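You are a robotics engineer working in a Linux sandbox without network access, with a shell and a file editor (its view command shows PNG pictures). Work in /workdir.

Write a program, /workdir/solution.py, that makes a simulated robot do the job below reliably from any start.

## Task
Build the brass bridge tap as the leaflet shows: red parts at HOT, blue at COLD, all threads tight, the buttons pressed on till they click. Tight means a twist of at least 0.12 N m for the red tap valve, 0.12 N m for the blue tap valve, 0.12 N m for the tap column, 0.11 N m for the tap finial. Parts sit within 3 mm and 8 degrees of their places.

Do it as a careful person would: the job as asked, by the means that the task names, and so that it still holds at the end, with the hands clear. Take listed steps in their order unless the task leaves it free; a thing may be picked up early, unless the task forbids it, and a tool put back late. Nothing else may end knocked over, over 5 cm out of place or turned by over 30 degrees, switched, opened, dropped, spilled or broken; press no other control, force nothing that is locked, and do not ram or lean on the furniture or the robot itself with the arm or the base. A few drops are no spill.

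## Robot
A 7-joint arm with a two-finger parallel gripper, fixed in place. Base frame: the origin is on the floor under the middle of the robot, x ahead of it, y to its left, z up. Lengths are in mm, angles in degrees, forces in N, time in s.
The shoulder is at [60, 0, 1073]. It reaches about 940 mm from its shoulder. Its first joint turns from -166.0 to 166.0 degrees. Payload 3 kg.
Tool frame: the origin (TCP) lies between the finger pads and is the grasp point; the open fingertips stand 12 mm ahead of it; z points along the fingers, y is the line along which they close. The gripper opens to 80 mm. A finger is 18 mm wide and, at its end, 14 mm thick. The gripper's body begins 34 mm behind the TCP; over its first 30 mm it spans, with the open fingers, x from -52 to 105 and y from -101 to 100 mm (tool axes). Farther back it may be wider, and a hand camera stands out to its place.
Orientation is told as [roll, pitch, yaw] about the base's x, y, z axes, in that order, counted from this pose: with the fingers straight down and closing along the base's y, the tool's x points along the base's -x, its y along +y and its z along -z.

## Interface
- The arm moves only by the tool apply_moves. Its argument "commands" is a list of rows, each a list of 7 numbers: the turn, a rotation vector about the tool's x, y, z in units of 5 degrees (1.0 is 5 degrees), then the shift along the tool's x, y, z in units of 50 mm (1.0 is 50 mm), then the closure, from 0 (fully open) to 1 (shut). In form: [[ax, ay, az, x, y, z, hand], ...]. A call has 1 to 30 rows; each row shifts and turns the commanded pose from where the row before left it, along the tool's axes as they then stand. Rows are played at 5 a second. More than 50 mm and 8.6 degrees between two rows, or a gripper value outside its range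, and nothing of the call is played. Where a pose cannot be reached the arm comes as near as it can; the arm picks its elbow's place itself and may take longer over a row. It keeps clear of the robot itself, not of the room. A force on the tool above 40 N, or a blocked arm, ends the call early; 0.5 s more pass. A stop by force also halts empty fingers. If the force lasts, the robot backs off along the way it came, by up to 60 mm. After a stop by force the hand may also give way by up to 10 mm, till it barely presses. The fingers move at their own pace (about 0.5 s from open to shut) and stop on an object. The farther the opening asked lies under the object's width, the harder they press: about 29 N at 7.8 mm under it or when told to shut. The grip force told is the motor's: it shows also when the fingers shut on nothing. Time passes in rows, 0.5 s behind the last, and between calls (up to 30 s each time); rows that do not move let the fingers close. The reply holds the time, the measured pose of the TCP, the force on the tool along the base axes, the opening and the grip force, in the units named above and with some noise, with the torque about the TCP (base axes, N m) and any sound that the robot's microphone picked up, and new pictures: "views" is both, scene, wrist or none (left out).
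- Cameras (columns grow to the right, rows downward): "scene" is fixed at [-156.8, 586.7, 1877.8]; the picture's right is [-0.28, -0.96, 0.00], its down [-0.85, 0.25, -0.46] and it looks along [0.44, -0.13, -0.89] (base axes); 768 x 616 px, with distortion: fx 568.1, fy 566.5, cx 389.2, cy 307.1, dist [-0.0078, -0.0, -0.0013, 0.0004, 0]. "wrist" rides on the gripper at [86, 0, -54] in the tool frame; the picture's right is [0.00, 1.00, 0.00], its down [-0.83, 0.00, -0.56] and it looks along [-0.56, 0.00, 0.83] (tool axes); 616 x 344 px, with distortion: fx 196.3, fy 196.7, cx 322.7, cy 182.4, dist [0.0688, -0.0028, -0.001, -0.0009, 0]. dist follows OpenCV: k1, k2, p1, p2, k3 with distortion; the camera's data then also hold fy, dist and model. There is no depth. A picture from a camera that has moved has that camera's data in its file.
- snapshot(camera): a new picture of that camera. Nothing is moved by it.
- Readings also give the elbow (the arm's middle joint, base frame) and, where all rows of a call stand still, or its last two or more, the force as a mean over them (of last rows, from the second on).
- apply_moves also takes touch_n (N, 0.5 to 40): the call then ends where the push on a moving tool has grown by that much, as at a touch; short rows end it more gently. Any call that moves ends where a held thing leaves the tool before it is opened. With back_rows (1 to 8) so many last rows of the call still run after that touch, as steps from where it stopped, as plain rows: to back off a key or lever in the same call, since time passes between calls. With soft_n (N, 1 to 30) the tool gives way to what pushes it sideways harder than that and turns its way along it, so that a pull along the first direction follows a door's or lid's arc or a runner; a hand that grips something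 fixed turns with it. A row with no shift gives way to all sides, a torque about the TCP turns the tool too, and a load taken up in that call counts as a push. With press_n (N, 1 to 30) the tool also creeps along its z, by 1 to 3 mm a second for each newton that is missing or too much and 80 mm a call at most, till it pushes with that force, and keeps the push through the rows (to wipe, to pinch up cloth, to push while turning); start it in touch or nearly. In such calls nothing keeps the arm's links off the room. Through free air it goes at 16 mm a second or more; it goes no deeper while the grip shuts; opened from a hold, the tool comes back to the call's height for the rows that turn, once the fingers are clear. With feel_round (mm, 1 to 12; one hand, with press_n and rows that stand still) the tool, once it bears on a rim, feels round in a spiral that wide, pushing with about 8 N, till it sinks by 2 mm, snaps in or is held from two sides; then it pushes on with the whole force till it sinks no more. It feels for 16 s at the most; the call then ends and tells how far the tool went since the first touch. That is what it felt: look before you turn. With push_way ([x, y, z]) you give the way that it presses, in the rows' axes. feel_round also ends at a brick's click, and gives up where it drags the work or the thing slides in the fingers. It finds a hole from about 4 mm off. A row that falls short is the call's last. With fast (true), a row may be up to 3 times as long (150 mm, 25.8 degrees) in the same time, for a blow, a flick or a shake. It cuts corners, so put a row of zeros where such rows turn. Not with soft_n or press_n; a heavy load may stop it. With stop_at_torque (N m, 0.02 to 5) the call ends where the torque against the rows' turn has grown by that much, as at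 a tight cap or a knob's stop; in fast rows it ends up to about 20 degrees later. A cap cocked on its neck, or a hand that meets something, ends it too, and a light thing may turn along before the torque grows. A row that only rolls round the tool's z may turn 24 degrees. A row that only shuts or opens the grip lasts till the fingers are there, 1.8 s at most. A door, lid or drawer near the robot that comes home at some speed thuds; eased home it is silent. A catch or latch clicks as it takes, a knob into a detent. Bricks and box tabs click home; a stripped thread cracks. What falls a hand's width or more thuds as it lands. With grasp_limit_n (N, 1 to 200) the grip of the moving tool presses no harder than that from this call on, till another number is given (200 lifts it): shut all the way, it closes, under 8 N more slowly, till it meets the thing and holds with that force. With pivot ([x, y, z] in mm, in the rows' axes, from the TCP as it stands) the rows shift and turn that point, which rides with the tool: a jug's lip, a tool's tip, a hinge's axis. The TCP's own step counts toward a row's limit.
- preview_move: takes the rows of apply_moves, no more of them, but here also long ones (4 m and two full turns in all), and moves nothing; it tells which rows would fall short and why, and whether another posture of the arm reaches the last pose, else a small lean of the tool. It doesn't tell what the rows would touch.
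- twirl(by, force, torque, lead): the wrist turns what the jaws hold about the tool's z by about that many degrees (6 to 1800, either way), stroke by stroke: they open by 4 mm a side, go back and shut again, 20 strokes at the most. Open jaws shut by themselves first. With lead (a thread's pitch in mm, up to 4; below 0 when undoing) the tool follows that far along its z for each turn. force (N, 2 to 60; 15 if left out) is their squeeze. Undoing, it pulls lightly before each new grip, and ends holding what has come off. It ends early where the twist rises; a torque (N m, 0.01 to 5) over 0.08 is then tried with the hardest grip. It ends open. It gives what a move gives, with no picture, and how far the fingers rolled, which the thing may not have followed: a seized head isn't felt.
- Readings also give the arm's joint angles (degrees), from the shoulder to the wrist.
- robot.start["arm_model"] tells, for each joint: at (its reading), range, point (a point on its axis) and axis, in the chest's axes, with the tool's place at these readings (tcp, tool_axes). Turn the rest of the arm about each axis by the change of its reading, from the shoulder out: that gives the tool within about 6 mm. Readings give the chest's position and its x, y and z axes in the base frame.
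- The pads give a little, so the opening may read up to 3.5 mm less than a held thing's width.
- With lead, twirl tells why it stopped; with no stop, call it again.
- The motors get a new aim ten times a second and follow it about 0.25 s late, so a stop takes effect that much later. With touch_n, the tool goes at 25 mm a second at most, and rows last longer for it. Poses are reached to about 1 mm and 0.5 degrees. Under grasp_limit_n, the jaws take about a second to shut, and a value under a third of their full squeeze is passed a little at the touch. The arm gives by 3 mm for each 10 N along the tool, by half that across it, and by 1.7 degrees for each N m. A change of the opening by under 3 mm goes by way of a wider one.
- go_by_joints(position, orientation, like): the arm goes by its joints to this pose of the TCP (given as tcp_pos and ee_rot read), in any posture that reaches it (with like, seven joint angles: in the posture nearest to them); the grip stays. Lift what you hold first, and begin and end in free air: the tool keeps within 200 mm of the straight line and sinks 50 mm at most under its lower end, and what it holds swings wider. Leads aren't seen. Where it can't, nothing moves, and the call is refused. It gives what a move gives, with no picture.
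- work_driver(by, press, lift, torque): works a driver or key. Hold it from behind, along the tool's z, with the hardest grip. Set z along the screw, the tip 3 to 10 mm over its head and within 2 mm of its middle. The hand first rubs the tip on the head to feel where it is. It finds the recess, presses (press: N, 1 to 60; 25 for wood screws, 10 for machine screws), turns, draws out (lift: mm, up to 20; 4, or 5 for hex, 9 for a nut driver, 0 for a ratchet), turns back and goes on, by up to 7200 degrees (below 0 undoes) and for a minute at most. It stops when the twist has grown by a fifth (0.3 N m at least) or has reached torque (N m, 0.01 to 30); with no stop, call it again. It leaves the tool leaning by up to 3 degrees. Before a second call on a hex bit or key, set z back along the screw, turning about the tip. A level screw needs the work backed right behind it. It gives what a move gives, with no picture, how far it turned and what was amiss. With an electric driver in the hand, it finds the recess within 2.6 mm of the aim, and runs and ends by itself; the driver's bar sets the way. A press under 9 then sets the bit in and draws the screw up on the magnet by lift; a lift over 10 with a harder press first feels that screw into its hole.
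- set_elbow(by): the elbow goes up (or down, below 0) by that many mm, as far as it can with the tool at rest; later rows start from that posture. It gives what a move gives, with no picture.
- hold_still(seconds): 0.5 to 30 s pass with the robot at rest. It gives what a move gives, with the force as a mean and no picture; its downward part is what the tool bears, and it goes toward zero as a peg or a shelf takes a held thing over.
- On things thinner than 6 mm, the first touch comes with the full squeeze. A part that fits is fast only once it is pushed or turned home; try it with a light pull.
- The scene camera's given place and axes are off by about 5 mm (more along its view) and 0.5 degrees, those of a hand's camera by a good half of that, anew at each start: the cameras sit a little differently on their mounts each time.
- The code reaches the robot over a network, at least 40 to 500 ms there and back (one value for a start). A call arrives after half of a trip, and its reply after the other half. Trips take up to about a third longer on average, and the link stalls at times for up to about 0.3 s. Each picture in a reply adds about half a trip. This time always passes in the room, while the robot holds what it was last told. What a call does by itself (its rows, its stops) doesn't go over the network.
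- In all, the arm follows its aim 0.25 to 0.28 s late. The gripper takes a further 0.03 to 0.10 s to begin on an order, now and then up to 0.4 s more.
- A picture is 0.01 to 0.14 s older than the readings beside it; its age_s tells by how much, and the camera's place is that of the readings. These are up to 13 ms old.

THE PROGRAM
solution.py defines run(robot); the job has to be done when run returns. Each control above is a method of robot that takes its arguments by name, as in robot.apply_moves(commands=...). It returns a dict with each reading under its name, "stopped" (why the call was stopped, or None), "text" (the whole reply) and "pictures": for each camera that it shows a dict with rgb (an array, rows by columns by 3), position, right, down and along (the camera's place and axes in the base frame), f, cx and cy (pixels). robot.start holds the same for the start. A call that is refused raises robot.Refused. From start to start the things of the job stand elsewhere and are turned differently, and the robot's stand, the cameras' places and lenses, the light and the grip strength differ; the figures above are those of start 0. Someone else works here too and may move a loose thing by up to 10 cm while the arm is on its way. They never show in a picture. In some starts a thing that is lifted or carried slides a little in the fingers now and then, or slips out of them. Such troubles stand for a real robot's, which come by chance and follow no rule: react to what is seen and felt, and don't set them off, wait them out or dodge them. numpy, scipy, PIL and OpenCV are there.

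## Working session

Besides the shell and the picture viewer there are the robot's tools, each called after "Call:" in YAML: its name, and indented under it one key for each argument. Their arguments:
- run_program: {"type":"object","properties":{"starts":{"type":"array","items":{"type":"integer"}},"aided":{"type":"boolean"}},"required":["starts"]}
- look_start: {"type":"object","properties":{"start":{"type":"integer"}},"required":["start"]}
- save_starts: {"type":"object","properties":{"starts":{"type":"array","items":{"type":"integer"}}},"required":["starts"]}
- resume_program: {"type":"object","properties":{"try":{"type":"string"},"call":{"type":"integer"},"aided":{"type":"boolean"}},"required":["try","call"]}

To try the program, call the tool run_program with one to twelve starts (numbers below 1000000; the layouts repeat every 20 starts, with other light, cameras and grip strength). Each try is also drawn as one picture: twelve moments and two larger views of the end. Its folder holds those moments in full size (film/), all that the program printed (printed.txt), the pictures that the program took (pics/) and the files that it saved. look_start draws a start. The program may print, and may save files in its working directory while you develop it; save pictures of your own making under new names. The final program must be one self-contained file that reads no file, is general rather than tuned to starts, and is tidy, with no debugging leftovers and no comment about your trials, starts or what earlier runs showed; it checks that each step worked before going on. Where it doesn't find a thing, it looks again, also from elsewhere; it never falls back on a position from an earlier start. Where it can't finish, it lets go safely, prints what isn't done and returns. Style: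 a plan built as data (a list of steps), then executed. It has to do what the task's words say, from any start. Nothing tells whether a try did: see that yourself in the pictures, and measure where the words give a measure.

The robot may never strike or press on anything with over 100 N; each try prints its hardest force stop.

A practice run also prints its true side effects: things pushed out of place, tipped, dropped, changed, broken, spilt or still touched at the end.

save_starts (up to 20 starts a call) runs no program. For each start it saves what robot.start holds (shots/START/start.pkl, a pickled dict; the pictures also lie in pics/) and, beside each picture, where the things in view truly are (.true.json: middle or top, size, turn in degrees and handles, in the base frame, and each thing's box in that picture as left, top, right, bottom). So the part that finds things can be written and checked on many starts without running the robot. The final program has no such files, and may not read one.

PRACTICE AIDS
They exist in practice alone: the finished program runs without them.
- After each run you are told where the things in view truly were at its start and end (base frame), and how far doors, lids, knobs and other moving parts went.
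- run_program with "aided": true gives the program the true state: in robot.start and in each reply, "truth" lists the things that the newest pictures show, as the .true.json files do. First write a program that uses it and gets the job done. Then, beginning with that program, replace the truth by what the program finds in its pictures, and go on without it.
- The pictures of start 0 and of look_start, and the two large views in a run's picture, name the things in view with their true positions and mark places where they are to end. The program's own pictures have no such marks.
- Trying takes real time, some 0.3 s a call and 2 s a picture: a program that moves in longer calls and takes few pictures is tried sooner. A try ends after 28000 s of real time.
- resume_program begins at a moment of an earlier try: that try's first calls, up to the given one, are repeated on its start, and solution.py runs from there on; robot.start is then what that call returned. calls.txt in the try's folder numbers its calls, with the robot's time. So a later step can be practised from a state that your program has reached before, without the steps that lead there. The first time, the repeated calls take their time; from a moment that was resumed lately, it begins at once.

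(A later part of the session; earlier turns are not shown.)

```bash
cd /workdir && cat src/g_arm.py src/j_survey.py
```

```text
# ---------------------------------------------------------------- the arm

DOWNWARD = np.diag([-1.0, 1.0, -1.0])
OPEN_WIDE = 80.0
STRETCHED_ELBOW = 28.0
CAMERA_PLACE = vec(86, 0, -54)


def tool_axes(yaw, lean=0.0):
    """Fingers down, turned by yaw; a positive lean swings them away from the camera's side."""
    return rot_z(yaw) @ turn(vec(0, 1, 0), -lean) @ DOWNWARD


class Kinematics:
    """The arm's joints as robot.start describes them, for judging poses before going there."""

    def __init__(self, start):
        model = start["arm_model"]
        chest = Pose(start["chest position"], np.array(start["chest axes"]).T)
        self.rest = np.array(model["at"], float)
        self.limits = np.array(model["range"], float)
        self.points = chest.to_world(model["point"])
        self.axes = unit(np.array(model["axis"]) @ chest.R.T)
        self.tool = chest @ Pose(model["tcp"], np.array(model["tool_axes"]).T)
        self.shoulder = self.points[0]

    def bearing(self, point):
        return heading(point - self.shoulder)

    def distance(self, point):
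        return np.linalg.norm((point - self.shoulder)[..., :2], axis=-1)

    def facing(self, point, twist, outward=0.0, lean=0.0):
        """Tool axes over a point: twisted from the outward direction, and tipped to point outward."""
        bearing = self.bearing(point)
        return turn(np.cross(level(bearing), UP), outward) @ tool_axes(bearing + twist, lean)

    def leans_and_twists(self, poses):
        """Splits tool poses into leans (rotation vectors) and the wrist's twists from outward."""
        axes = np.array([pose.R for pose in poses])
        leans = unit(np.cross(-UP, axes[:, :, 2])) * np.radians(angle_between(axes[:, :, 2], -UP))[:, None]
        yaws = heading(-Rotation.from_rotvec(-leans).apply(axes[:, :, 0]))
        return leans, wrap(yaws - self.bearing(np.array([pose.p for pose in poses])) - 45) + 45

    def between(self, a, b, shares):
        """Poses on the straight way from a to b, with the wrist kept off its end stop."""
        (lean_a, lean_b), (twist_a, twist_b) = self.leans_and_twists([a, b])
        shares = np.asarray(shares, float)[:, None]
        yaws = self.bearing(a.p) + twist_a + shares * (wrap(self.bearing(b.p) - self.bearing(a.p)) + twist_b - twist_a)
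        axes = Rotation.from_rotvec(lean_a + (lean_b - lean_a) * shares).as_matrix() @ turns(yaws * UP) @ DOWNWARD
        return [Pose(p, R) for p, R in zip(a.p + (b.p - a.p) * shares, axes)]

    def span(self, a, b):
        """Length in mm and turn in degrees of the way from a to b."""
        poses = self.between(a, b, np.linspace(0, 1, 5))
        return np.linalg.norm(b.p - a.p), sum(p.angle_to(q) for p, q in zip(poses[:-1], poses[1:]))

    def forward(self, joints):
        R = np.tile(np.eye(3), (len(joints), 1, 1))
        shift = np.zeros((len(joints), 3))
        points, axes = [], []
        for point, axis, angles in zip(self.points, self.axes, (joints - self.rest).T):
            points.append(R @ point + shift)
            axes.append(R @ axis)
            R = R @ Rotation.from_rotvec(angles[:, None] * axis, degrees=True).as_matrix()
            shift = points[-1] - R @ point
        return R @ self.tool.p + shift, R @ self.tool.R, np.stack(points, 1), np.stack(axes, 1)

    def solve(self, poses):
        """With the elbow up: the tightest joint's spare travel in degrees, the joints' angles and their places."""
        want_p, want_R = np.array([p.p for p in poses]), np.array([p.R for p in poses])
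        joints = np.tile(vec(0, 15, 0, 95, 0, 70, 0), (len(poses), 1))
        joints[:, 0], joints[:, 6] = self.bearing(want_p), -self.leans_and_twists(poses)[1]
        moving = [0, 1, 3, 4, 5, 6]
        for _ in range(22):
            p, R, points, axes = self.forward(joints)
            twist = Rotation.from_matrix(want_R @ R.transpose(0, 2, 1)).as_rotvec()
            error = np.hstack([want_p - p, twist * 300])
            jacobian = np.dstack([np.cross(axes, p[:, None] - points), axes * 300])[:, moving]
            normal = jacobian @ jacobian.transpose(0, 2, 1) + 100 * np.eye(6)
            step = np.degrees(np.linalg.solve(normal, jacobian @ error[..., None]))[..., 0]
            joints[:, moving] += step / np.maximum(np.abs(step).max(1, keepdims=True) / 20, 1)
            joints[:, 3] = np.maximum(joints[:, 3], STRETCHED_ELBOW)
        spare = np.minimum(joints - self.limits[:, 0], self.limits[:, 1] - joints)
        spare[:, 3] = np.minimum(spare[:, 3], joints[:, 3] - STRETCHED_ELBOW)
        spare[:, 5] = np.minimum(spare[:, 5], joints[:, 5])
        return np.where(np.linalg.norm(error, axis=1) < 2, spare.min(1), -1.0), joints, points


class Setback(Exception):
    """Something did not work out, and is worth another try."""


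class Impasse(Exception):
    """The job cannot be taken any further."""


class Arm:
    """Moves the tool along poses, and keeps the newest readings and the sounds heard."""

    def __init__(self, robot):
        self.robot = robot
        self.kinematics = Kinematics(robot.start)
        self.camera = Camera()
        self.heard = set()
        self._take(robot.start)
        self.width = OPEN_WIDE

    def _take(self, reply):
        self.reply = reply
        turned = Rotation.from_euler("xyz", reply["ee_rot"], degrees=True).as_matrix()
        self.pose = Pose(reply["tcp_pos"], turned @ DOWNWARD)
        self.opening = reply["gripper_width"]
        self.stopped = reply["stopped"] or ""
        for line in reply["text"].splitlines():
            if line.startswith("heard:"):
                self.heard.update(line.replace(",", " ").split()[1:])

    def call(self, name, **arguments):
        try:
            self._take(getattr(self.robot, name)(**arguments))
        except self.robot.Refused as refusal:
            raise Setback(f"{name} was refused: {refusal}") from refusal

    def play(self, poses, rest=0, **options):
        """Sends one row a pose and then resting rows; tells whether all of them were played."""
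        closure = float(np.clip(1 - self.width / OPEN_WIDE, 0, 1))
        rows = []
        for before, after in zip([self.pose, *poses], poses):
            step = before.inverse() @ after
            spin = Rotation.from_matrix(step.R).as_rotvec(degrees=True)
            rows.append(np.round([*spin / 5, *step.p / 50, closure], 6).tolist())
        rows += [[0.0] * 6 + [closure]] * rest
        for first in range(0, len(rows), 30):
            self.call("apply_moves", commands=rows[first:first + 30], **options)
            if self.stopped or "out of reach" in self.reply["text"]:
                return False
        return True

    def go(self, *waypoints, pace=42.0, rest=0, **options):
        """Goes through the waypoints at pace mm a row at most, easing out of and into rest."""
        path = [self.pose, *waypoints]
        legs = [self.kinematics.span(a, b) for a, b in zip(path[:-1], path[1:])]
        marks = np.cumsum([0] + [max(length / pace, angle / 7.0, 1e-6) for length, angle in legs])
        eased = marks[-1] > 1.5
        strides = np.ones(int(np.ceil(marks[-1] + eased)))
        strides[[0, -1]] = 0.5
        stations = np.interp(np.cumsum(strides) / strides.sum() * marks[-1], marks, np.arange(len(path)))
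        legs = np.minimum(stations.astype(int), len(waypoints) - 1)
        poses = [self.kinematics.between(path[leg], path[leg + 1], [station - leg])[0]
                 for leg, station in zip(legs, stations)]
        return self.play(poses, rest, **options)

    @property
    def wound_up(self):
        """Whether the upper arm has rolled far from the elbow-up posture that the planning counts on."""
        return abs(self.reply["joint angles"][2]) > 45

    def go_by_joints(self, goal):
        angles = Rotation.from_matrix(goal.R @ DOWNWARD.T).as_euler("xyz", degrees=True)
        self.call("go_by_joints", position=goal.p.tolist(), orientation=angles.tolist(),
                  like=self.kinematics.solve([goal])[1][0].tolist())

    def settle(self, goal, within=0.55, tries=3):
        """Corrects what the joints' friction has left of a move."""
        for _ in range(tries):
            if np.linalg.norm((goal.p - self.pose.p) * (1, 1, 0.4)) < within and self.pose.angle_to(goal) < 0.5:
                return
            self.go(goal, pace=5, rest=1)

    def grip(self, width, **options):
        self.width = width
        self.play([], rest=2, **options)

    def look(self):
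        return View(self.robot.snapshot(camera="wrist")["pictures"]["wrist"], self.camera, self.pose, self.opening)

    def overview(self):
        return View(self.robot.snapshot(camera="scene")["pictures"]["scene"], Camera())
# ---------------------------------------------------------------- the first look round

USUAL_TABLE_HEIGHT = 900.0


def spot_tap(arm):
    """The body's rough place from the fixed camera, with the arm drawn aside if it hides it."""
    kinematics = arm.kinematics
    grid = Grid(kinematics.shoulder, 900, 5.0)
    sightings = []
    for bearing in (0, 45, -45):
        sightings.append(spot_body([arm.overview()], grid, USUAL_TABLE_HEIGHT))
        if sightings[-1][0] > 0.22:
            break
        aside = kinematics.shoulder + 330 * level(bearing) + 200 * UP
        arm.go(Pose(aside, kinematics.facing(aside, 0)))
    return Thing(BODY, max(sightings, key=lambda sighting: sighting[0])[1])


def locate_tap(world, views):
    """The body's pose to a few mm, from the sweep's pictures."""
    body = world.body
    grid = Grid(body.pose.p, 300, 4.0)
    sightings = [spot_body(views, grid, world.floor + rise) for rise in range(-60, 61, 20)]
    pose = face_labels(max(sightings, key=lambda sighting: sighting[0])[1], views)
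    body.pose = Witnesses(views, pose.at(60), most=7).climb(BODY.shape, pose, -np.inf, 1.6, 9, UPRIGHT)[1]
    fit_edges([body], views, SLIDE_AND_SPIN, (5, 4, 3, 3))


def feel_height(hand):
    """Sets the body's height by touching the middle post with the shut fingers."""
    arm, body = hand.arm, hand.world.body
    poses = [Pose(body.pose.at(RIM_HEIGHT + FINGERTIP + 28), tool_axes(body.pose.yaw + side)) for side in (-90, 90)]
    poses = cheapest_first(poses, hand.planner.efforts(arm.pose, poses))
    above = hand.planner.first_reachable(poses, lambda pose: [pose], hand.planner.relief()) or poses[0]
    arm.width = 0.0
    hand.travel(above)
    if arm.go(above.moved(-45 * UP), pace=3, touch_n=3):
        raise Setback("the tap body was not under the fingers")
    arm.play([], rest=6, press_n=3)
    body.pose = Pose((*body.pose.p[:2], arm.pose.p[2] - FINGERTIP - RIM_HEIGHT), body.pose.R)
    arm.go(above, pace=15)


def circle_tap(hand):
    """Close pictures of the body from four sides."""
    kinematics, planner = hand.arm.kinematics, hand.planner
    place, relief = hand.world.body.pose.at(RIM_HEIGHT), planner.relief()
    poses = []
    for twist in (170, 90, 0, -80):
        axes = [kinematics.facing(place, twist, outward) for outward in (0, 10, 20, 30)]
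        options = [Pose(place - R @ (CAMERA_PLACE + distance * unit(vec(-0.4, 0, 0.9))), R)
                   for distance in (195, 230, 270) for R in axes]
        options = [pose for pose in planner.in_free_air(options, relief) if pose.p[2] > place[2] + 75]
        poses.append(planner.first_reachable(options, lambda pose: [pose], relief))
    return [hand.look_from(pose, within=np.inf) for pose in poses if pose]


def calibrate(world, camera, far_views, near_views):
    """Fits the body and the camera's mount together; tells how well they then match the pictures."""
    fit_edges([world.body], far_views, SLIDE_AND_SPIN, (5, 4, 3, 3))
    fit_edges([world.body], far_views, SLIDE_AND_SPIN, (4, 3, 3), camera=camera)
    reaches = [6, 5, 4, 4] + [3] * 6 + [2] * 6 + [1.5] * 4
    return fit_edges([world.body], far_views + near_views, SLIDE_AND_SPIN, reaches, camera=camera)


def survey(arm):
    """Finds the tap, trues up the hand camera on it and maps the table; gives the hand for that world."""
    arm.camera = Camera()
    world = World(spot_tap(arm))
    hand = Hand(arm, world)
    arm.go(arm.pose.moved(max(world.floor + 285 - arm.pose.p[2], 0) * UP))
    views = hand.sweep()
    arm.camera.wood = wood_colour(views)
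    locate_tap(world, views)
    world.find_scenery(views, arm.kinematics.shoulder)
    close_views = circle_tap(hand)
    fit_edges([world.body], close_views, SLIDE_AND_SPIN, (6, 4, 3))
    feel_height(hand)
    for view in views:
        view.forget()
    world.usual_match = calibrate(world, arm.camera, views, close_views)
    if world.usual_match < 0.2:
        raise Setback("the pictures of the tap body do not agree")
    views += close_views
    world.find_scenery(views, arm.kinematics.shoulder)
    world.find_parts(views, world.body.pose.p, TABLE_REACH)
    world.find_peg(views)
    world.find_bare_spots(views)
    hand.check_oddities(views, world.body.pose.p, TABLE_REACH)
    return hand


def first_look(arm):
    """Surveys the table, again if that goes wrong; gives the hand for the job, or None."""
    for _ in range(3):
        try:
            return survey(arm)
        except Setback as setback:
            print(f"first look: {setback}")
            arm.go(arm.pose.moved(max(USUAL_TABLE_HEIGHT + 300 - arm.pose.p[2], 0) * UP), pace=20)
    return None
```

```bash
cd /workdir && cat src/h_plan.py
```

```text
# ---------------------------------------------------------------- keeping clear

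FINGERTIP = 12.3


def box_points(xs, ys, zs, spacing):
    """Points on the faces of a box that is given by its range along each axis."""
    ticks = [np.linspace(low, high, int(np.ceil((high - low) / spacing)) + 1) for low, high in (xs, ys, zs)]
    points = np.array(list(itertools.product(*ticks)))
    return points[np.any((points == points.min(0)) | (points == points.max(0)), axis=1)]


def finger_points(inner, outer):
    """The room that the fingers take while their gap changes between two widths."""
    points = box_points((0, 4), (0, 6), (0, 8), 1) * (4.75, 1 / 6, -5.8) + (-9.5, 0, FINGERTIP)
    thickness = np.clip(10 - 0.55 * points[:, 2], 14.5, 28)
    points[:, 1] = inner / 2 + points[:, 1] * ((outer - inner) / 2 + thickness)
    return np.vstack([points, points * (1, -1, 1)])


HAND_POINTS = np.vstack([box_points((-31, 31), (-101, 101), (-108, -34), 13),
                         box_points((-53, -31), (-26, 26), (-104, -42), 13),
                         box_points((31, 70), (-18, 18), (-110, -72), 13),
                         box_points((70, 105), (-18, 18), (-95, -48), 13),
                         box_points((-50, 50), (-50, 50), (-240, -108), 25)])
HAND_REACH = 108.0


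class Relief:
    """The heights of things as seen from above, each widened by a margin on demand."""

    def __init__(self, things, floor, middle):
        self.grid = Grid(middle, 720, 1.5)
        self.heights = np.full((self.grid.count, self.grid.count), floor, np.float32)
        for thing in things:
            points = thing.surface.astype(np.float32)
            np.maximum.at(self.heights, self.grid.index(points), points[:, 2])
        self.widened = {}

    def widen(self, margin):
        if margin not in self.widened:
            size = 2 * round(margin / self.grid.cell) + 1
            brush = cv2.getStructuringElement(cv2.MORPH_ELLIPSE if 3 < size < 20 else cv2.MORPH_RECT, (size, size))
            self.widened[margin] = cv2.dilate(self.heights, brush)
        return self.widened[margin]

    def under(self, points, margin):
        return self.widen(margin)[self.grid.index(points)]

    def room(self, points, height=None):
        """Level distances from points to the nearest thing over a height, or else to any step."""
        closed = self.widen(3)
        plain = self.widen(4.5) - closed < 2 if height is None else closed <= height
        distances = cv2.distanceTransform(plain.astype(np.uint8), cv2.DIST_L2, 5)
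        return distances[self.grid.index(points)] * self.grid.cell + 3

    def clearance(self, poses, points, margin):
        """For each pose, the least height over the relief of some points that ride with it."""
        points = points.astype(np.float32)
        gaps = [np.zeros(0)]
        for first in range(0, len(poses), 200):
            batch = poses[first:first + 200]
            placed = (points @ np.array([pose.R.T for pose in batch], np.float32)
                      + np.array([pose.p for pose in batch], np.float32)[:, None])
            gaps.append((placed[..., 2] - self.under(placed, margin)).min(1))
        return np.concatenate(gaps)


# ---------------------------------------------------------------- planning

NOT_UPRIGHT = 30.0


@dataclass
class Grasp:
    """The tool's pose in a part's frame, the width held, and the opening to come down with.

    A grasp that cannot lift its part has a slide: how far to draw it along the table.
    """
    tool: Pose
    width: float
    opening: float
    cost: float = 0.0
    slide: np.ndarray = None


def cheapest_first(options, costs):
    return [options[i] for i in np.argsort(costs, kind="stable")]


def grip_axes(grip, pitches):
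    """Tool axes in the part's frame for closing on a grip; at pitch 0 they point down its axis."""
    frame = swing(UP, grip.end - grip.start)
    leaning = [tool_axes(-90, pitch) for pitch in pitches]
    return [spun @ R for spun in (frame @ rot_z(angle) for angle in grip.flats or range(0, 360, 15)) for R in leaning]


def fitting_tools(kind, either_way=False):
    """Tool poses in a part's frame by which it can be fitted; one way round, the camera sees the spout's hub."""
    axes = [tool_axes(0), tool_axes(180)][:1 + either_way] if kind is SPOUT else grip_axes(kind.grips[0], [0])
    return [Pose(kind.held_at, R) for R in axes]


def fits_in_hand(points, width, opening):
    """Whether a part, given in the tool's frame, stays off the palm and lets the pads close."""
    x, y, z = points.T
    on_palm = (z < -31.5) & (x > -56) & (x < 34) | (z < -45)
    in_the_way = (np.abs(x) < 8) & (z < FINGERTIP) & (np.abs(y) > width / 2 + 2) & (np.abs(y) < opening / 2 + 30)
    return not (on_palm | in_the_way).any()


def ways_down(kind, held, width):
    """The ways to set down a part that has this pose in the tool's frame, the best first.

    Each has a cost, the tool's direction that then points down, and the TCP's height over the table.
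    """
    top = held.R @ kind.rest[2]
    if kind.flips and top[2] > 0:
        top = -top
    angles = np.radians(np.arange(-80, 81, 4))
    downs = np.vstack([-top, np.stack([np.sin(angles), 0 * angles, np.cos(angles)], axis=1)])
    corners = vec((31, 101, -34), (-53, 26, -42), (105, 18, -48), (-31, 101, -34), (-50, 50, -108))
    tips = vec((9.5, width / 2 + 21, FINGERTIP), (-9.5, width / 2 + 21, FINGERTIP))
    sideways = np.column_stack([downs[:, 0], np.abs(downs[:, 1]), downs[:, 2]])
    hand = np.maximum((sideways @ corners.T).max(1) + 6, (sideways @ tips.T).max(1) + 1.5)
    part = (downs @ held.to_world(kind.shape.hull).T).max(1)
    drop, tilt = np.maximum(hand - part, 0), angle_between(-downs, top)
    upright = tilt < kind.steady
    costs = (np.where(upright, 12 * (tilt / kind.steady) ** 2, NOT_UPRIGHT + np.abs(tilt - 90 * kind.topples) / 3)
             + np.where(drop < np.where(upright, kind.steady / 6, 6), 1.5 * drop, 500)
             + (angle_between(downs, UP) / 35) ** 2)
    return cheapest_first(list(zip(costs, downs, np.maximum(hand, part))), costs)


class Planner:
    """Finds tool poses that the arm can reach and that keep it clear of what is on the table."""

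    def __init__(self, kinematics, world):
        self.kinematics, self.world = kinematics, world
        self.barred = []

    def relief(self, without=(), extra=()):
        things = [thing for thing in self.world.things if thing not in without] + list(extra)
        return Relief(things, self.world.floor, self.world.body.pose.p)

    def reachable(self, poses, relief):
        """Which poses the arm reaches with travel to spare and its forearm over the relief."""
        spare, _, joints = self.kinematics.solve(poses)
        forearm = np.linspace(joints[:, 3], joints[:, 5], 7, axis=1)
        barred = [any(np.linalg.norm(pose.p - other.p) < 50 and pose.angle_to(other) < 25 for other in self.barred)
                  for pose in poses]
        return (spare > 5) & ((forearm[..., 2] - relief.under(forearm, 50)).min(1) > 70) & np.logical_not(barred)

    def first_reachable(self, options, poses_of, relief):
        """The first of some options all of whose poses are reachable, or None."""
        for first in range(0, len(options), 40):
            batch = options[first:first + 40]
            fine = self.reachable([pose for option in batch for pose in poses_of(option)], relief)
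            fine = fine.reshape(len(batch), -1).all(1)
            if fine.any():
                return batch[fine.argmax()]
        return None

    def efforts(self, start, goals):
        """About how many seconds it takes to get from a pose to each of some others."""
        leans, twists = self.kinematics.leans_and_twists([start, *goals])
        angles = np.hypot(twists - twists[0], np.degrees(np.linalg.norm(leans - leans[0], axis=1)))
        return np.maximum(angles[1:] / 35, [np.linalg.norm(goal.p - start.p) / 200 for goal in goals])

    def route(self, start, goal, opening, held=None):
        """Poses from straight over the start to straight over the goal that pass above everything."""
        length, angle = self.kinematics.span(start, goal)
        rows = max(length / 42, angle / 7)
        shares = np.linspace(0, 1, int(3 * rows) + 2)
        poses = self.kinematics.between(start, goal, shares)
        for pose in poses[1:-1]:
            pose.p += level(self.kinematics.bearing(pose.p)) * max(0, 310 - self.kinematics.distance(pose.p))
        points = np.vstack([HAND_POINTS, finger_points(opening, opening)] + ([held.surface[::7]] if held else []))
        lift = np.maximum(16 - self.relief().clearance(poses, points, 13), 0)
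        apart = np.maximum(np.abs(shares[:, None] - shares) * rows - 0.6, 0)
        lift = np.maximum((lift - 35 * apart).max(1), 0)
        return [pose.moved(height * UP) for pose, height in zip(poses, lift)]

    def vantage(self, place, distance, near, unlike=()):
        """A handy pose from which the hand camera sees a place, and from another side than before."""
        relief = self.relief()
        axes = [near.R] + [self.kinematics.facing(place, twist, outward)
                           for twist in range(-90, 200, 30) for outward in (0, 20, 40)]
        rays = unit(vec((-0.45, 0, 1), (-0.45, 0.55, 1), (-0.45, -0.55, 1), (-0.27, 0, 1), (-0.8, 0, 1)))
        poses, costs = [], []
        for R, ray, stretch in itertools.product(axes, rays, (1, 1.3, 1.7)):
            sight = R @ ray
            if sight[2] < -0.6:
                line = place - sight * np.arange(35, stretch * distance, 8)[:, None]
                hidden = np.any(line[:, 2] < relief.under(line, 7))
                alike = sum(max(0, 42 - angle_between(sight, place - pose.to_world(CAMERA_PLACE))) for pose in unlike)
                poses.append(Pose(place - sight * stretch * distance - R @ CAMERA_PLACE, R))
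                costs.append(8 * hidden + alike / 4 + 12 * (stretch - 1))
        poses = cheapest_first(poses, costs + self.efforts(near, poses))
        return self.first_reachable(self.in_free_air(poses, relief), lambda pose: [pose], relief)

    def in_free_air(self, poses, relief):
        points = np.vstack([HAND_POINTS, finger_points(OPEN_WIDE, OPEN_WIDE)])
        return list(itertools.compress(poses, relief.clearance(poses, points, 13) > 18))

    def clear_grasps(self, thing, grip, tools, relief, most_lift):
        """Grasps from tool poses in a part's frame, each raised till it touches nothing else."""
        up = thing.pose.R[2]
        tools = [tool for tool in tools if up @ tool.axis < -0.35 and abs(up @ tool.R[:, 1]) < 0.6]
        poses = [thing.pose @ tool for tool in tools]
        palm = relief.clearance(poses, HAND_POINTS, 7) - 4
        grasps = []
        for play, margin, cost in ((14, 4.5, 0), (9, 3, 3), (5, 1.5, 10)):
            opening = max(grip.width, grip.clear_width) + play
            fingers = relief.clearance(poses, finger_points(grip.width + 2 * margin, opening), margin) - 1.5
            lifts = np.maximum(-np.minimum(palm, fingers), 0)
            for i in np.flatnonzero(lifts < most_lift):
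                tool = tools[i].moved(lifts[i] * up)
                covered = grip.covered(tool)
                if covered > 3 and fits_in_hand(tool.to_local(thing.shape.points[::5]), grip.width, opening):
                    grasps.append(Grasp(tool, grip.width, opening, cost + 1.5 * max(8 - covered, 0)))
        return grasps

    def best_grasp(self, thing, grasps, near, relief):
        def poses(grasp):
            return [thing.pose @ grasp.tool, (thing.pose @ grasp.tool).moved(50 * UP)]
        efforts = self.efforts(near, [thing.pose @ grasp.tool for grasp in grasps])
        return self.first_reachable(cheapest_first(grasps, efforts + [grasp.cost for grasp in grasps]), poses, relief)

    def fitting_grasp(self, thing, near, relief, either_way=True, places=()):
        """A grasp by which a part can be fitted; places are poses that it must then be able to take."""
        grasps = self.clear_grasps(thing, thing.kind.grips[0], fitting_tools(thing.kind, either_way), relief, 2.0)
        if places:
            grasps = [grasp for grasp in grasps
                      if self.reachable([place @ grasp.tool for place in places], relief).all()]
        return self.best_grasp(thing, grasps, near, relief)

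    def shifting_grasp(self, thing, near, relief):
        """A grasp by which a part can be set down elsewhere, as nearly upright as may be."""
        best = None
        for aside in (0, 3.5, 7):
            grasps = [best] if best else []
            for rank, grip in enumerate(thing.kind.grips):
                tools = [Pose(grip.middle - R @ vec(x, 0, depth), R)
                         for R in grip_axes(grip, range(-180, 180, 8)) for x in {-aside, aside} for depth in (1, 6)]
                for grasp in self.clear_grasps(thing, grip, tools, relief, 16):
                    pose = thing.pose @ grasp.tool
                    grasp.cost += (ways_down(thing.kind, grasp.tool.inverse(), grip.width)[0][0] + rank + aside / 3
                                   + (angle_between(pose.axis, -UP) / 35) ** 2 + 25 * pose.R[2, 1] ** 2)
                    grasps += [grasp] * int(grasp.cost < 400)
            best = self.best_grasp(thing, grasps, near, relief)
            if best and best.cost < 10:
                break
        return best

    def sliding_grasp(self, spout, near, relief):
        """A grasp on the spout's hub, with the shortest clear way to where the spout can be lifted."""
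        tools = [Pose(SPOUT_HUB.middle - R[:, 2], R) for R in grip_axes(SPOUT_HUB, (-10, 0, 10))]
        grasp = self.best_grasp(spout, self.clear_grasps(spout, SPOUT_HUB, tools, relief, 16), near, relief)
        if not grasp:
            return None
        tool, slides = spout.pose @ grasp.tool, []
        hand = np.vstack([HAND_POINTS, finger_points(grasp.width, grasp.opening)])
        for way in range(0, 360, 4):
            line = np.arange(24, 260, 12)[:, None] * level(way)
            clear = ((relief.clearance([spout.pose.moved(slide) for slide in line], SPOUT.shape.points[::11], 4.5) > -3)
                     & (relief.clearance([tool.moved(slide) for slide in line], hand, 4.5) > 1))
            slides += list(line[np.cumprod(clear) > 0])
        known_table = cKDTree(self.world.bare_spots)
        for slide in sorted(slides, key=np.linalg.norm):
            ends = [Thing(SPOUT, spout.pose.moved(slide - unit(slide) * short)) for short in (12, 0)]
            if (known_table.query(ends[1].centre)[0] < 70 and all(self.fitting_grasp(end, near, relief) for end in ends)
                    and self.reachable([tool.moved(slide)], relief)[0]):
                return Grasp(grasp.tool, grasp.width, grasp.opening, slide=slide)
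        return None

    def moving_grasp(self, thing, near, relief):
        """The best grasp of any sort by which to get a part away from where it is."""
        return (self.fitting_grasp(thing, near, relief) or self.shifting_grasp(thing, near, relief)
                or (self.sliding_grasp(thing, near, relief) if thing.kind is SPOUT else None))

    def free_spots(self, kind, near, relief, shunned):
        """Bare places on the table within easy reach, the handiest first, with a cost for each."""
        spots, floor = self.world.bare_spots, self.world.floor
        distances = self.kinematics.distance(spots)
        room = relief.room(spots) * (np.abs(relief.under(spots, 3) - spots[:, 2]) < 1.5)
        costs = (np.linalg.norm(spots - near.p, axis=1) / 100 + np.maximum(np.abs(distances - 550) - 110, 0) / 8
                 + np.maximum(kind.shape.radius + 35 - room, 0) / 3
                 + np.maximum(HAND_REACH + 25 - relief.room(spots, floor + 50), 0) / 8)
        for other in self.world.loose if kind.topples else []:
            costs += np.maximum(HAND_REACH + 25 - np.linalg.norm(spots - other.centre, axis=1), 0) / 15
        for other in shunned:
            costs += np.maximum(HAND_REACH + 60 - np.linalg.norm(spots - other.centre, axis=1), 0) / 4
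        order = [i for i in np.argsort(costs) if room[i] > min(kind.shape.radius, 30) + 12][:60]
        return spots[order], costs[order]

    def next_tool(self, held, tool, upright):
        """The pose in which the hand will take up again what it sets down, counted from the tool's."""
        thing, kind = Thing(held.kind, tool @ held.pose), held.kind
        floor = thing.surface[:, 2].min()
        if upright:
            thing.pose = thing.pose.turned(swing(thing.pose.R @ kind.rest[2], UP), thing.centre)
            thing.pose.p[2] += floor - thing.surface[:, 2].min()
            return tool.inverse() @ min((thing.pose @ grasp for grasp in fitting_tools(kind)), key=tool.angle_to)
        grasp = kind.topples and self.shifting_grasp(thing, tool, Relief([], floor, thing.centre))
        return tool.inverse() @ thing.pose @ grasp.tool if grasp else Pose()

    def putting_pose(self, held, width, near, reserved, shunned=()):
        """Where the tool sets the held part down on a free spot, away from things yet to come."""
        relief = self.relief(extra=reserved)
        spots, spot_costs = self.free_spots(held.kind, near, relief, shunned)
        for cost, down, height in ways_down(held.kind, held.pose, width)[:12:2]:
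            axes = turns(np.outer(range(0, 360, 20), UP)) @ swing(DOWNWARD @ down, -UP) @ DOWNWARD
            poses = [Pose(spot - (R @ held.centre) * (1, 1, 0) + height * UP, R) for spot in spots for R in axes]
            costs = np.repeat(spot_costs, len(axes)) + self.efforts(near, poses)
            under = relief.under(np.array([pose.to_world(held.surface[::9]) for pose in poses]), 7)
            fine = ((np.abs(under - np.repeat(spots[:, 2:], len(axes), axis=0)).max(1) < 1.5)
                    & (relief.clearance(poses, HAND_POINTS, 7) > 4)
                    & (relief.clearance(poses, finger_points(width, width + 12), 4.5) > 1))
            again = self.next_tool(held, poses[costs.argmin()], cost < NOT_UPRIGHT)
            tools = [pose @ again for pose in poses]
            costs += 40 * ((relief.clearance(tools, HAND_POINTS, 10) < 3.5) | ~self.reachable(tools, relief))
            poses = cheapest_first(list(itertools.compress(poses, fine)), costs[fine])
            pose = self.first_reachable(poses, lambda pose: [pose, pose.moved(50 * UP)], relief)
            if pose:
                return pose
        return None
```

```bash
cd /workdir && cat src/f_world.py; cat dev/hooks.py dev/ed.py dev/tr.sh dev/build.py
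```

```text
# ---------------------------------------------------------------- what is on the table

class World:
    """The tap as far as it is built, the scenery round it, and the parts that lie loose."""

    def __init__(self, body):
        self.body = body
        self.tap = [body]
        self.scenery = []
        self.loose = []
        self.bare_spots = np.empty((0, 3))
        self.usual_match = 0.0

    @property
    def floor(self):
        return self.body.pose.p[2]

    @property
    def things(self):
        return self.tap + self.scenery + self.loose

    def one(self, kind):
        return next(thing for thing in self.things if thing.kind is kind)

    def move_tap(self, pose):
        before = self.body.pose.inverse()
        for thing in self.tap[1:]:
            thing.pose = pose @ (before @ thing.pose)
        self.body.pose = pose

    def support(self, points, inset=0.0):
        """Heights of the level surfaces under points, not counting a rim of this width."""
        sizes = {BODY: BASE_SIZE, BOARD: BOARD_SIZE, BLOCK: BLOCK_SIZE}
        heights = np.zeros(np.shape(points)[:-1])
        for thing in [self.body, *self.scenery]:
            if thing.kind in sizes:
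                length, width, height = sizes[thing.kind]
                x, y, _ = thing.pose.to_local(points).T
                heights = np.maximum(heights, height * (outside(x, y, length, width) < -inset))
        return self.floor + heights

    def standing_spout(self, pose):
        """A spout's pose with its hub set on what is under it, and the ways in which it can then move."""
        pose = Pose((*pose.p[:2], self.support(pose.p) + 1.8), rot_z(pose.yaw) @ turn(vec(0, 1, 0), pose.tilt))
        hinge = pose.R[:, 1]
        nodding = np.r_[np.radians(np.cross(hinge, pose.R @ SPOUT.shape.centre)), hinge]
        return pose, np.column_stack([SLIDE_AND_SPIN, nodding])

    def can_rest(self, thing):
        """Whether a part can stay as it is: on something, in nothing, and with its middle borne."""
        points = thing.surface[::2]
        if (points[:, 2] - self.support(points, 2.5)).min() < -2.5:
            return False
        touching = points[:, 2] < self.support(points, -1.5) + 1.8
        for other in self.things:
            if other.kind not in (BOARD, BLOCK) and other.near(thing.centre, thing.shape.radius):
                touching |= cKDTree(other.surface).query(points, distance_upper_bound=3)[0] < 3
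        ways = circle(12).T
        return touching.any() and ((points[touching] - thing.centre)[:, :2] @ ways).max(0).min() > -1.5

    def missing(self):
        """The kinds of which some part is neither fitted nor known to lie somewhere."""
        return [kind for kind in PARTS if sum(thing.kind is kind for thing in self.things) < kind.count]

    def explain(self, views, things):
        for view in views:
            view.forget()
            for thing in things:
                view.explain(thing, 7 if thing.kind is LEAFLET else 2.5)

    def find_scenery(self, views, robot_place):
        self.explain(views, self.tap)
        pose = spot_leaflet(views, Grid(self.body.pose.p, 520, 4.0), self.floor, robot_place)[1]
        self.scenery = [Thing(LEAFLET, pose)]
        fit_edges(self.scenery, views, SLIDE_AND_SPIN, (6, 4, 3, 2), self.tap)
        self.explain(views, self.tap + self.scenery)
        for kind, size in ((BOARD, BOARD_SIZE), (BLOCK, BLOCK_SIZE)):
            board = Thing(kind, spot_board(views, Grid(self.body.pose.p, 650, 3.0), self.floor, size)[1])
            fit_edges([board], views, SLIDE_AND_SPIN, (4, 3, 2), self.things)
            self.scenery.append(board)

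    def find_peg(self, views):
        """The peg is at one of two corners of its board: under the spout, or else where it shows."""
        pegs = [Thing(PEG, self.one(BOARD).pose @ Pose(PEG_PLACE * (side, side, 1))) for side in (-1, 1)]

        def likelihood(peg):
            covered = any(part.kind is SPOUT and np.linalg.norm(part.pose.p - peg.pose.p) < 15 for part in self.loose)
            return 1.0 if covered else fit_edges([peg], Witnesses(views, peg.centre).views, SLIDE, (2, 1.5, 1.5))
        self.scenery.append(max(pegs, key=likelihood))

    def find_bare_spots(self, views):
        """Places that show plain wood, well within the spread of the things and off the block's holes."""
        grid = Grid(self.body.pose.p, 650, 5.0)
        layers, _ = grid.mosaic(views, self.floor, lambda view: view.evidence[[WOOD]] / 100)
        rows, columns = np.nonzero(ndimage.minimum_filter(layers[0], 3)[::3, ::3] > 0.2)
        spots = np.insert(grid.place(3 * rows, 3 * columns), 2, self.floor, axis=1)
        certain = [thing for thing in self.things if thing.kind not in (SEAT, SEAL)]
        sides = ConvexHull(np.vstack([thing.pose.to_world(thing.shape.hull)[:, :2] for thing in certain])).equations
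        x, y, _ = self.one(BLOCK).pose.to_local(spots).T
        off_holes = (np.abs(x) < 12) | (outside(x, y, *BLOCK_SIZE[:2]) > 0)
        spots = spots[off_holes & ((spots[:, :2] @ sides[:, :2].T + sides[:, 2]).max(1) < -30)]
        self.bare_spots = np.column_stack([spots[:, :2], self.support(spots)])

    def find_parts(self, views, place, reach):
        """Replaces what is believed of the loose parts round a place by what the views show."""
        def in_review(point):
            return np.linalg.norm((point - place)[:2]) < reach and sum(view.shows(point) for view in views) > 1
        doubted = [thing for thing in self.loose if in_review(thing.centre)]
        self.loose = [thing for thing in self.loose if thing not in doubted]
        self.explain(views, self.things)
        candidates = [(thing, Witnesses(views, thing.centre)) for thing in doubted]
        wanted = [kind for kind in PARTS if sum(thing.kind is kind for thing in self.tap) < kind.count]
        for strength, colour, witnesses in spot_colours(views, place, reach + 80, self.floor):
            if strength > (0.38 if colour == BRASS else 0.2):
                candidates += [(Thing(kind, witnesses.climb(kind.shape, pose, self.floor)[1]), witnesses)
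                               for kind in wanted if colour in kind.colours
                               for score, pose in guesses(kind, witnesses, self.floor, 2) if score > 0]
        self.accept(candidates, views)

    def accept(self, candidates, views):
        """Takes up the best (thing, witnesses) candidates in turn; kinds that vie for a place go by their edges."""
        def merit(thing, witnesses):
            return witnesses.weight(thing) * (1.0 if thing.kind in missing else 0.8)
        while candidates:
            missing = self.missing()
            merits = np.array([merit(*candidate) for candidate in candidates])
            if merits.max() < 12:
                break
            place = candidates[merits.argmax()][0].centre
            rivals = {candidates[i][0].kind: candidates[i] for i in np.argsort(merits)
                      if merits[i] > 0.65 * merits.max() and np.linalg.norm(candidates[i][0].centre - place) < 20}
            candidates = [candidate for candidate in candidates if candidate not in rivals.values()]
            clear = []
            for thing, witnesses in rivals.values():
                if witnesses.agreement(thing) > (0.2 if thing.kind in missing else 0.5):
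                    thing.clarity = self.settle(thing, views)
                    if thing.clarity > (0.115 if thing.kind in missing else 0.15):
                        clear.append((thing, witnesses))
            if clear:
                self.loose.append(max(clear, key=lambda rival: merit(*rival) * np.sqrt(rival[0].clarity))[0])
                for view in views:
                    view.explain(self.loose[-1], 2.5)

    def oddities(self, views, place, reach):
        """Places on the known table where some colour stands out that no known thing accounts for."""
        self.explain(views, self.things)
        table, places = cKDTree(self.bare_spots), []
        for _, _, witnesses in sorted(spot_colours(views, place, reach, self.floor), key=lambda seed: -seed[0]):
            if table.query(witnesses.place)[0] < 100 and not any(within(25, witnesses.place, places)):
                places.append(witnesses.place)
        return places

    def settle(self, thing, views):
        """Chooses among the ways in which a part may stand or lie there; tells how clearly it shows."""
        kind, floor = thing.kind, self.floor
        witnesses = Witnesses(views, thing.pose.at(kind.anchor))
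        options = [(witnesses.climb(kind.shape, pose, floor, spread=0.8)[1], FREE)
                   for pose in [thing.pose] + [pose for _, pose in guesses(kind, witnesses, floor, 3)]]
        options.append((thing.pose, FREE))
        if kind is SPOUT:
            options += [self.standing_spout(pose) for pose, _ in options if pose.tilt < 30]
        else:
            freedoms = SLIDE_AND_SPIN if kind.period else SLIDE
            supports = set(self.support(thing.centre + 5 * vec((1, 1, 0), (1, -1, 0), (-1, 1, 0), (-1, -1, 0))))
            for support, flip in itertools.product(supports, (0,) if kind.flips or kind.topples else (0, 180)):
                R = rot_z(thing.pose.yaw) @ turn(vec(1, 0, 0), flip)
                standing = Pose((*thing.centre[:2], support + kind.shape.high[2] * (flip > 0)), R)
                options.append((witnesses.climb(kind.shape, standing, floor, freedoms=freedoms)[1], freedoms))
        near = [other for other in self.things if other.near(thing.centre, 150)]
        choices, merits = witnesses.rate(kind, options, near)
        for i, (choice, (_, freedoms)) in enumerate(zip(choices, options)):
            if kind.flips and choice.pose.tilt > 90:
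                choice.pose = choice.pose.turned(turn(choice.pose.R[:, 0], 180), choice.centre)
            if freedoms is not FREE:
                merits[i] += 0.25 if kind in BUTTONS else 0.12
            elif kind is not SPOUT and not self.can_rest(choice):
                merits[i] -= 0.4 if choice.pose.tilt < 65 else 0.15
        thing.pose = choices[merits.argmax()].pose
        return witnesses.clarity(thing, near)

    def tap_agreement(self, views):
        """How well the bridge's brass shows where it is believed to be, and its area in view."""
        pose = self.body.pose
        net, whole = Witnesses(views, self.body.centre, spread=80).areas(BRIDGE, [pose.p], [pose.R])
        return net[0] / max(whole[0], 1), whole[0]

    def track_tap(self, views, others=()):
        """Fits the tap anew from where it was believed to be; tells whether it is there."""
        before = self.body.pose
        witnesses = Witnesses(views, self.body.centre, spread=80)
        for climb in (False, True):
            body = Thing(BODY, witnesses.climb(BRIDGE, before, -np.inf, 1.5, 9, SLIDE_AND_SPIN)[1] if climb else before)
            self.move_tap(body.pose)
            match = fit_edges([body], views, SLIDE_AND_SPIN, (4, 3, 3, 2, 2, 1.5, 1.5), [*self.tap[1:], *others])
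            self.move_tap(body.pose)
            if match > 0.45 * self.usual_match and self.tap_agreement(views)[0] > 0.42:
                return True
        self.move_tap(before)
        return False


# ================= practice hooks
import sys, time, pickle, json, traceback
sys.path.insert(0, '/workdir/dev')
from logrobot import Logged
_plain_run = run
NAMES = {'bridge tap body': BODY, 'valve seat': SEAT, 'valve cover': COVER, 'cross handle': HANDLE, 'spout seal': SEAL, 'swan spout': SPOUT,
         'red tap valve': RED_VALVE, 'blue tap valve': BLUE_VALVE, 'red tap button': RED_BUTTON, 'blue tap button': BLUE_BUTTON,
         'tap column': COLUMN, 'tap finial': FINIAL}
_S = {}
def _fmt(x): return np.array2string(np.round(np.asarray(x, float), 1), separator=',', suppress_small=True).replace(' ', '')
def _vs_truth(t):
    c = [u for u in (_S['r'].seen or []) if NAMES.get(u['name']) is t.kind]
    s = f"{t.kind.name} c={_fmt(t.centre)} tilt={t.pose.tilt:.0f} m={t.clarity:.2f}"
    if c:
        u = min(c, key=lambda u: np.linalg.norm(t.centre - u['centre'])); s += f" err={_fmt(t.centre - u['centre'])} truetilt={u['tilt']}"
    return s
def _state():
    h = _S.get('hand')
    if not h: return None
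    w = h.world; d = lambda ts: [(t.kind.name, t.pose.p, t.pose.R) for t in ts]
    return dict(n=_S['r'].n, tap=d(w.tap), scenery=d(w.scenery), loose=d(w.loose), held=d([h.held] if h.held else []), usual=w.usual_match,
                mount=(h.arm.camera.mount.p, h.arm.camera.mount.R), wood=h.arm.camera.wood, width=h.arm.width, held_width=h.held_width)
def _hook(owner, name, after=None, before=None):
    old = owner[name] if isinstance(owner, dict) else getattr(owner, name)
    def new(*a, **k):
        if before: _S['r'].say(f'> {name}', before(*a, **k))
        t0 = time.process_time(); out = old(*a, **k)
        if after: _S['r'].say(f'< {name}', after(out, *a, **k), f'cpu={time.process_time() - t0:.1f}')
        return out
    owner.__setitem__(name, new) if isinstance(owner, dict) else setattr(owner, name, new)
def _held(h): return f"held p={_fmt(h.held.pose.p)} tilt={_fmt(Rotation.from_matrix(swing(-UP, h.held.pose.axis)).as_rotvec(degrees=True))}"
_old_init = Hand.__init__
def _init(s, *a): _old_init(s, *a); _S['hand'] = s
Hand.__init__ = _init
_old_look = Arm.look
def _look(s):
    f = sys._getframe(1); names = []
    while f and len(names) < 4:
        if f.f_code.co_name not in ('new', 'look_from', 'look_round', '<listcomp>'): names.append(f.f_code.co_name)
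        f = f.f_back
    _S['r'].tag = dict(by=names, step=_S.get('step'), state=_state()); return _old_look(s)
Arm.look = _look
def _begin(s, step):
    _S['step'] = PLAN.index(step); return f"======== {_S['step']} {step} t={s.arm.reply['time']} cpu={time.process_time():.0f}"
_hook(Builder, 'carry_out', before=_begin)
_hook(globals(), 'locate_tap', lambda o, w, v: _vs_truth(w.body))
_hook(globals(), 'feel_height', lambda o, h: h.world.floor)
_hook(globals(), 'calibrate', lambda o, w, c, *a: f"{o:.2f} {_vs_truth(w.body)} mount={_fmt(c.mount.p)}")
def _surveyed(h, arm):
    pickle.dump(h.world.bare_spots, open('bare.pkl', 'wb'))
    return f"missing={[k.name for k in h.world.missing()]} spots={len(h.world.bare_spots)}"
_hook(globals(), 'survey', _surveyed)
_hook(Hand, 'inspect', lambda o, *a, **k: o and _vs_truth(o))
_old_review = Hand.review
def _review(s, views, place, reach):
    pickle.dump(dict(n=_S['r'].n, count=len(views), place=place, reach=reach, state=_state()), open('reviews.pkl', 'ab')); _old_review(s, views, place, reach)
Hand.review = _review
_hook(Hand, 'sweep', before=lambda s, *a: '')
_hook(Hand, 'look_about', lambda o, s, p: [k.name for k in s.world.missing()], lambda s, p: _fmt(p))
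_hook(World, 'oddities', lambda o, *a: _fmt(o))
_hook(Hand, 'find_tap', before=lambda s: '')
_hook(Hand, 'unwind', lambda o, s: s.arm.reply['joint angles'], lambda s: s.arm.reply['joint angles'])
_hook(Hand, 'pick', lambda o, s, t, g: f"{_held(s)} w={s.held_width}", lambda s, t, g: f"{t.kind.name} cost={g.cost:.1f} open={g.opening} lean={angle_between((t.pose @ g.tool).axis, -UP):.0f}")
_hook(Hand, 'slide', lambda o, s, t, g: _vs_truth(t), lambda s, t, g: _fmt(g.slide))
_hook(Hand, 'measure_held', lambda o, s, *a, **k: _held(s))
_hook(Hand, 'put_down', lambda o, s, *a: _vs_truth(s.world.loose[-1]), lambda s, *a: '')
_hook(World, 'track_tap', lambda o, s, *a, **k: f"{o} p={_fmt(s.body.pose.p)} yaw={s.body.pose.yaw:.2f}")
_hook(Builder, 'shift', before=lambda s, t, *a, **k: t.kind.name)
_plain_foot = Builder.foot_height
def _gauged(o, s, step, views):
    if o is None: return f'{step} None views={len(views)}'
    a, b = step.spin_of(s.world.body, o)
    return f'{step} dz={o.p[2] - s.world.floor - step.home:.1f} yaw={a - b:.1f} tilt={o.tilt:.0f} views={len(views)}'
_hook(Builder, 'gauge', _gauged)
_hook(Builder, 'retake', before=lambda s, t: str(t))
_hook(Builder, 'lower', lambda o, s, *a, **k: f"{o} foot={_plain_foot(s):.1f}")
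_print = print
def print(*a): _S['r'].say('PRINT', *a); _print(*a)
def run(robot):
    _S['r'] = r = Logged(robot)
    pickle.dump(robot.start, open('start.pkl', 'wb'))
    try:
        _plain_run(r)
    except Exception:
        r.say(traceback.format_exc()); _print(traceback.format_exc()[-600:])
    import resource
    r.say('end cpu', time.process_time(), 'MB', resource.getrusage(resource.RUSAGE_SELF).ru_maxrss // 1024)
def sub(name,old,new,count=1):
    p=f'/workdir/src/{name}.py'; s=open(p).read()
    assert s.count(old)>=1,(name,old[:70]); assert count!=1 or s.count(old)==1,('many',name,old[:70])
    open(p,'w').write(s.replace(old,new))
def swap(name,start,end,new):
    """replaces from the line containing start up to (not including) end"""
    p=f'/workdir/src/{name}.py'; s=open(p).read(); assert s.count(start)==1,(s.count(start),start)
    i=s.index(start); j=s.index(end,i+len(start)) if end else len(s)
    open(p,'w').write(s[:i]+new+s[j:])
#!/bin/bash
# trace summary: tr.sh run [from-step] [to-step] [width]
awk -v a="${2:--1}" -v b="${3:-99}" 'BEGIN{s=-1} /========/{s=$5} s>=a && s<=b' $1/trace.txt | grep -E "^#|twirl|stopped|heard|reach|press" | sed 's/the force on the tool changed by as much as was asked.*got/TOUCH/; s/apply_ comma/n/; s/; the commanded pose is now the measured one//; s/ cpu=0\.[0-9]$//; s/ r=\[[^]]*\]//; s/mean force: \[[^]]*\]//' | cut -c1-${4:-220}
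import glob, sys
parts=[open(f).read().strip('\n') for f in sorted(glob.glob('/workdir/src/*.py'))]
s='\n\n\n'.join(parts)+'\n'
if len(sys.argv)>1:
    s+=open('/workdir/dev/hooks.py').read()
    for extra in sys.argv[2:]: s+='\n'+extra+'\n'
compile(s,'solution.py','exec'); open('/workdir/solution.py','w').write(s); print(len(s.split('\n')),'lines')
```

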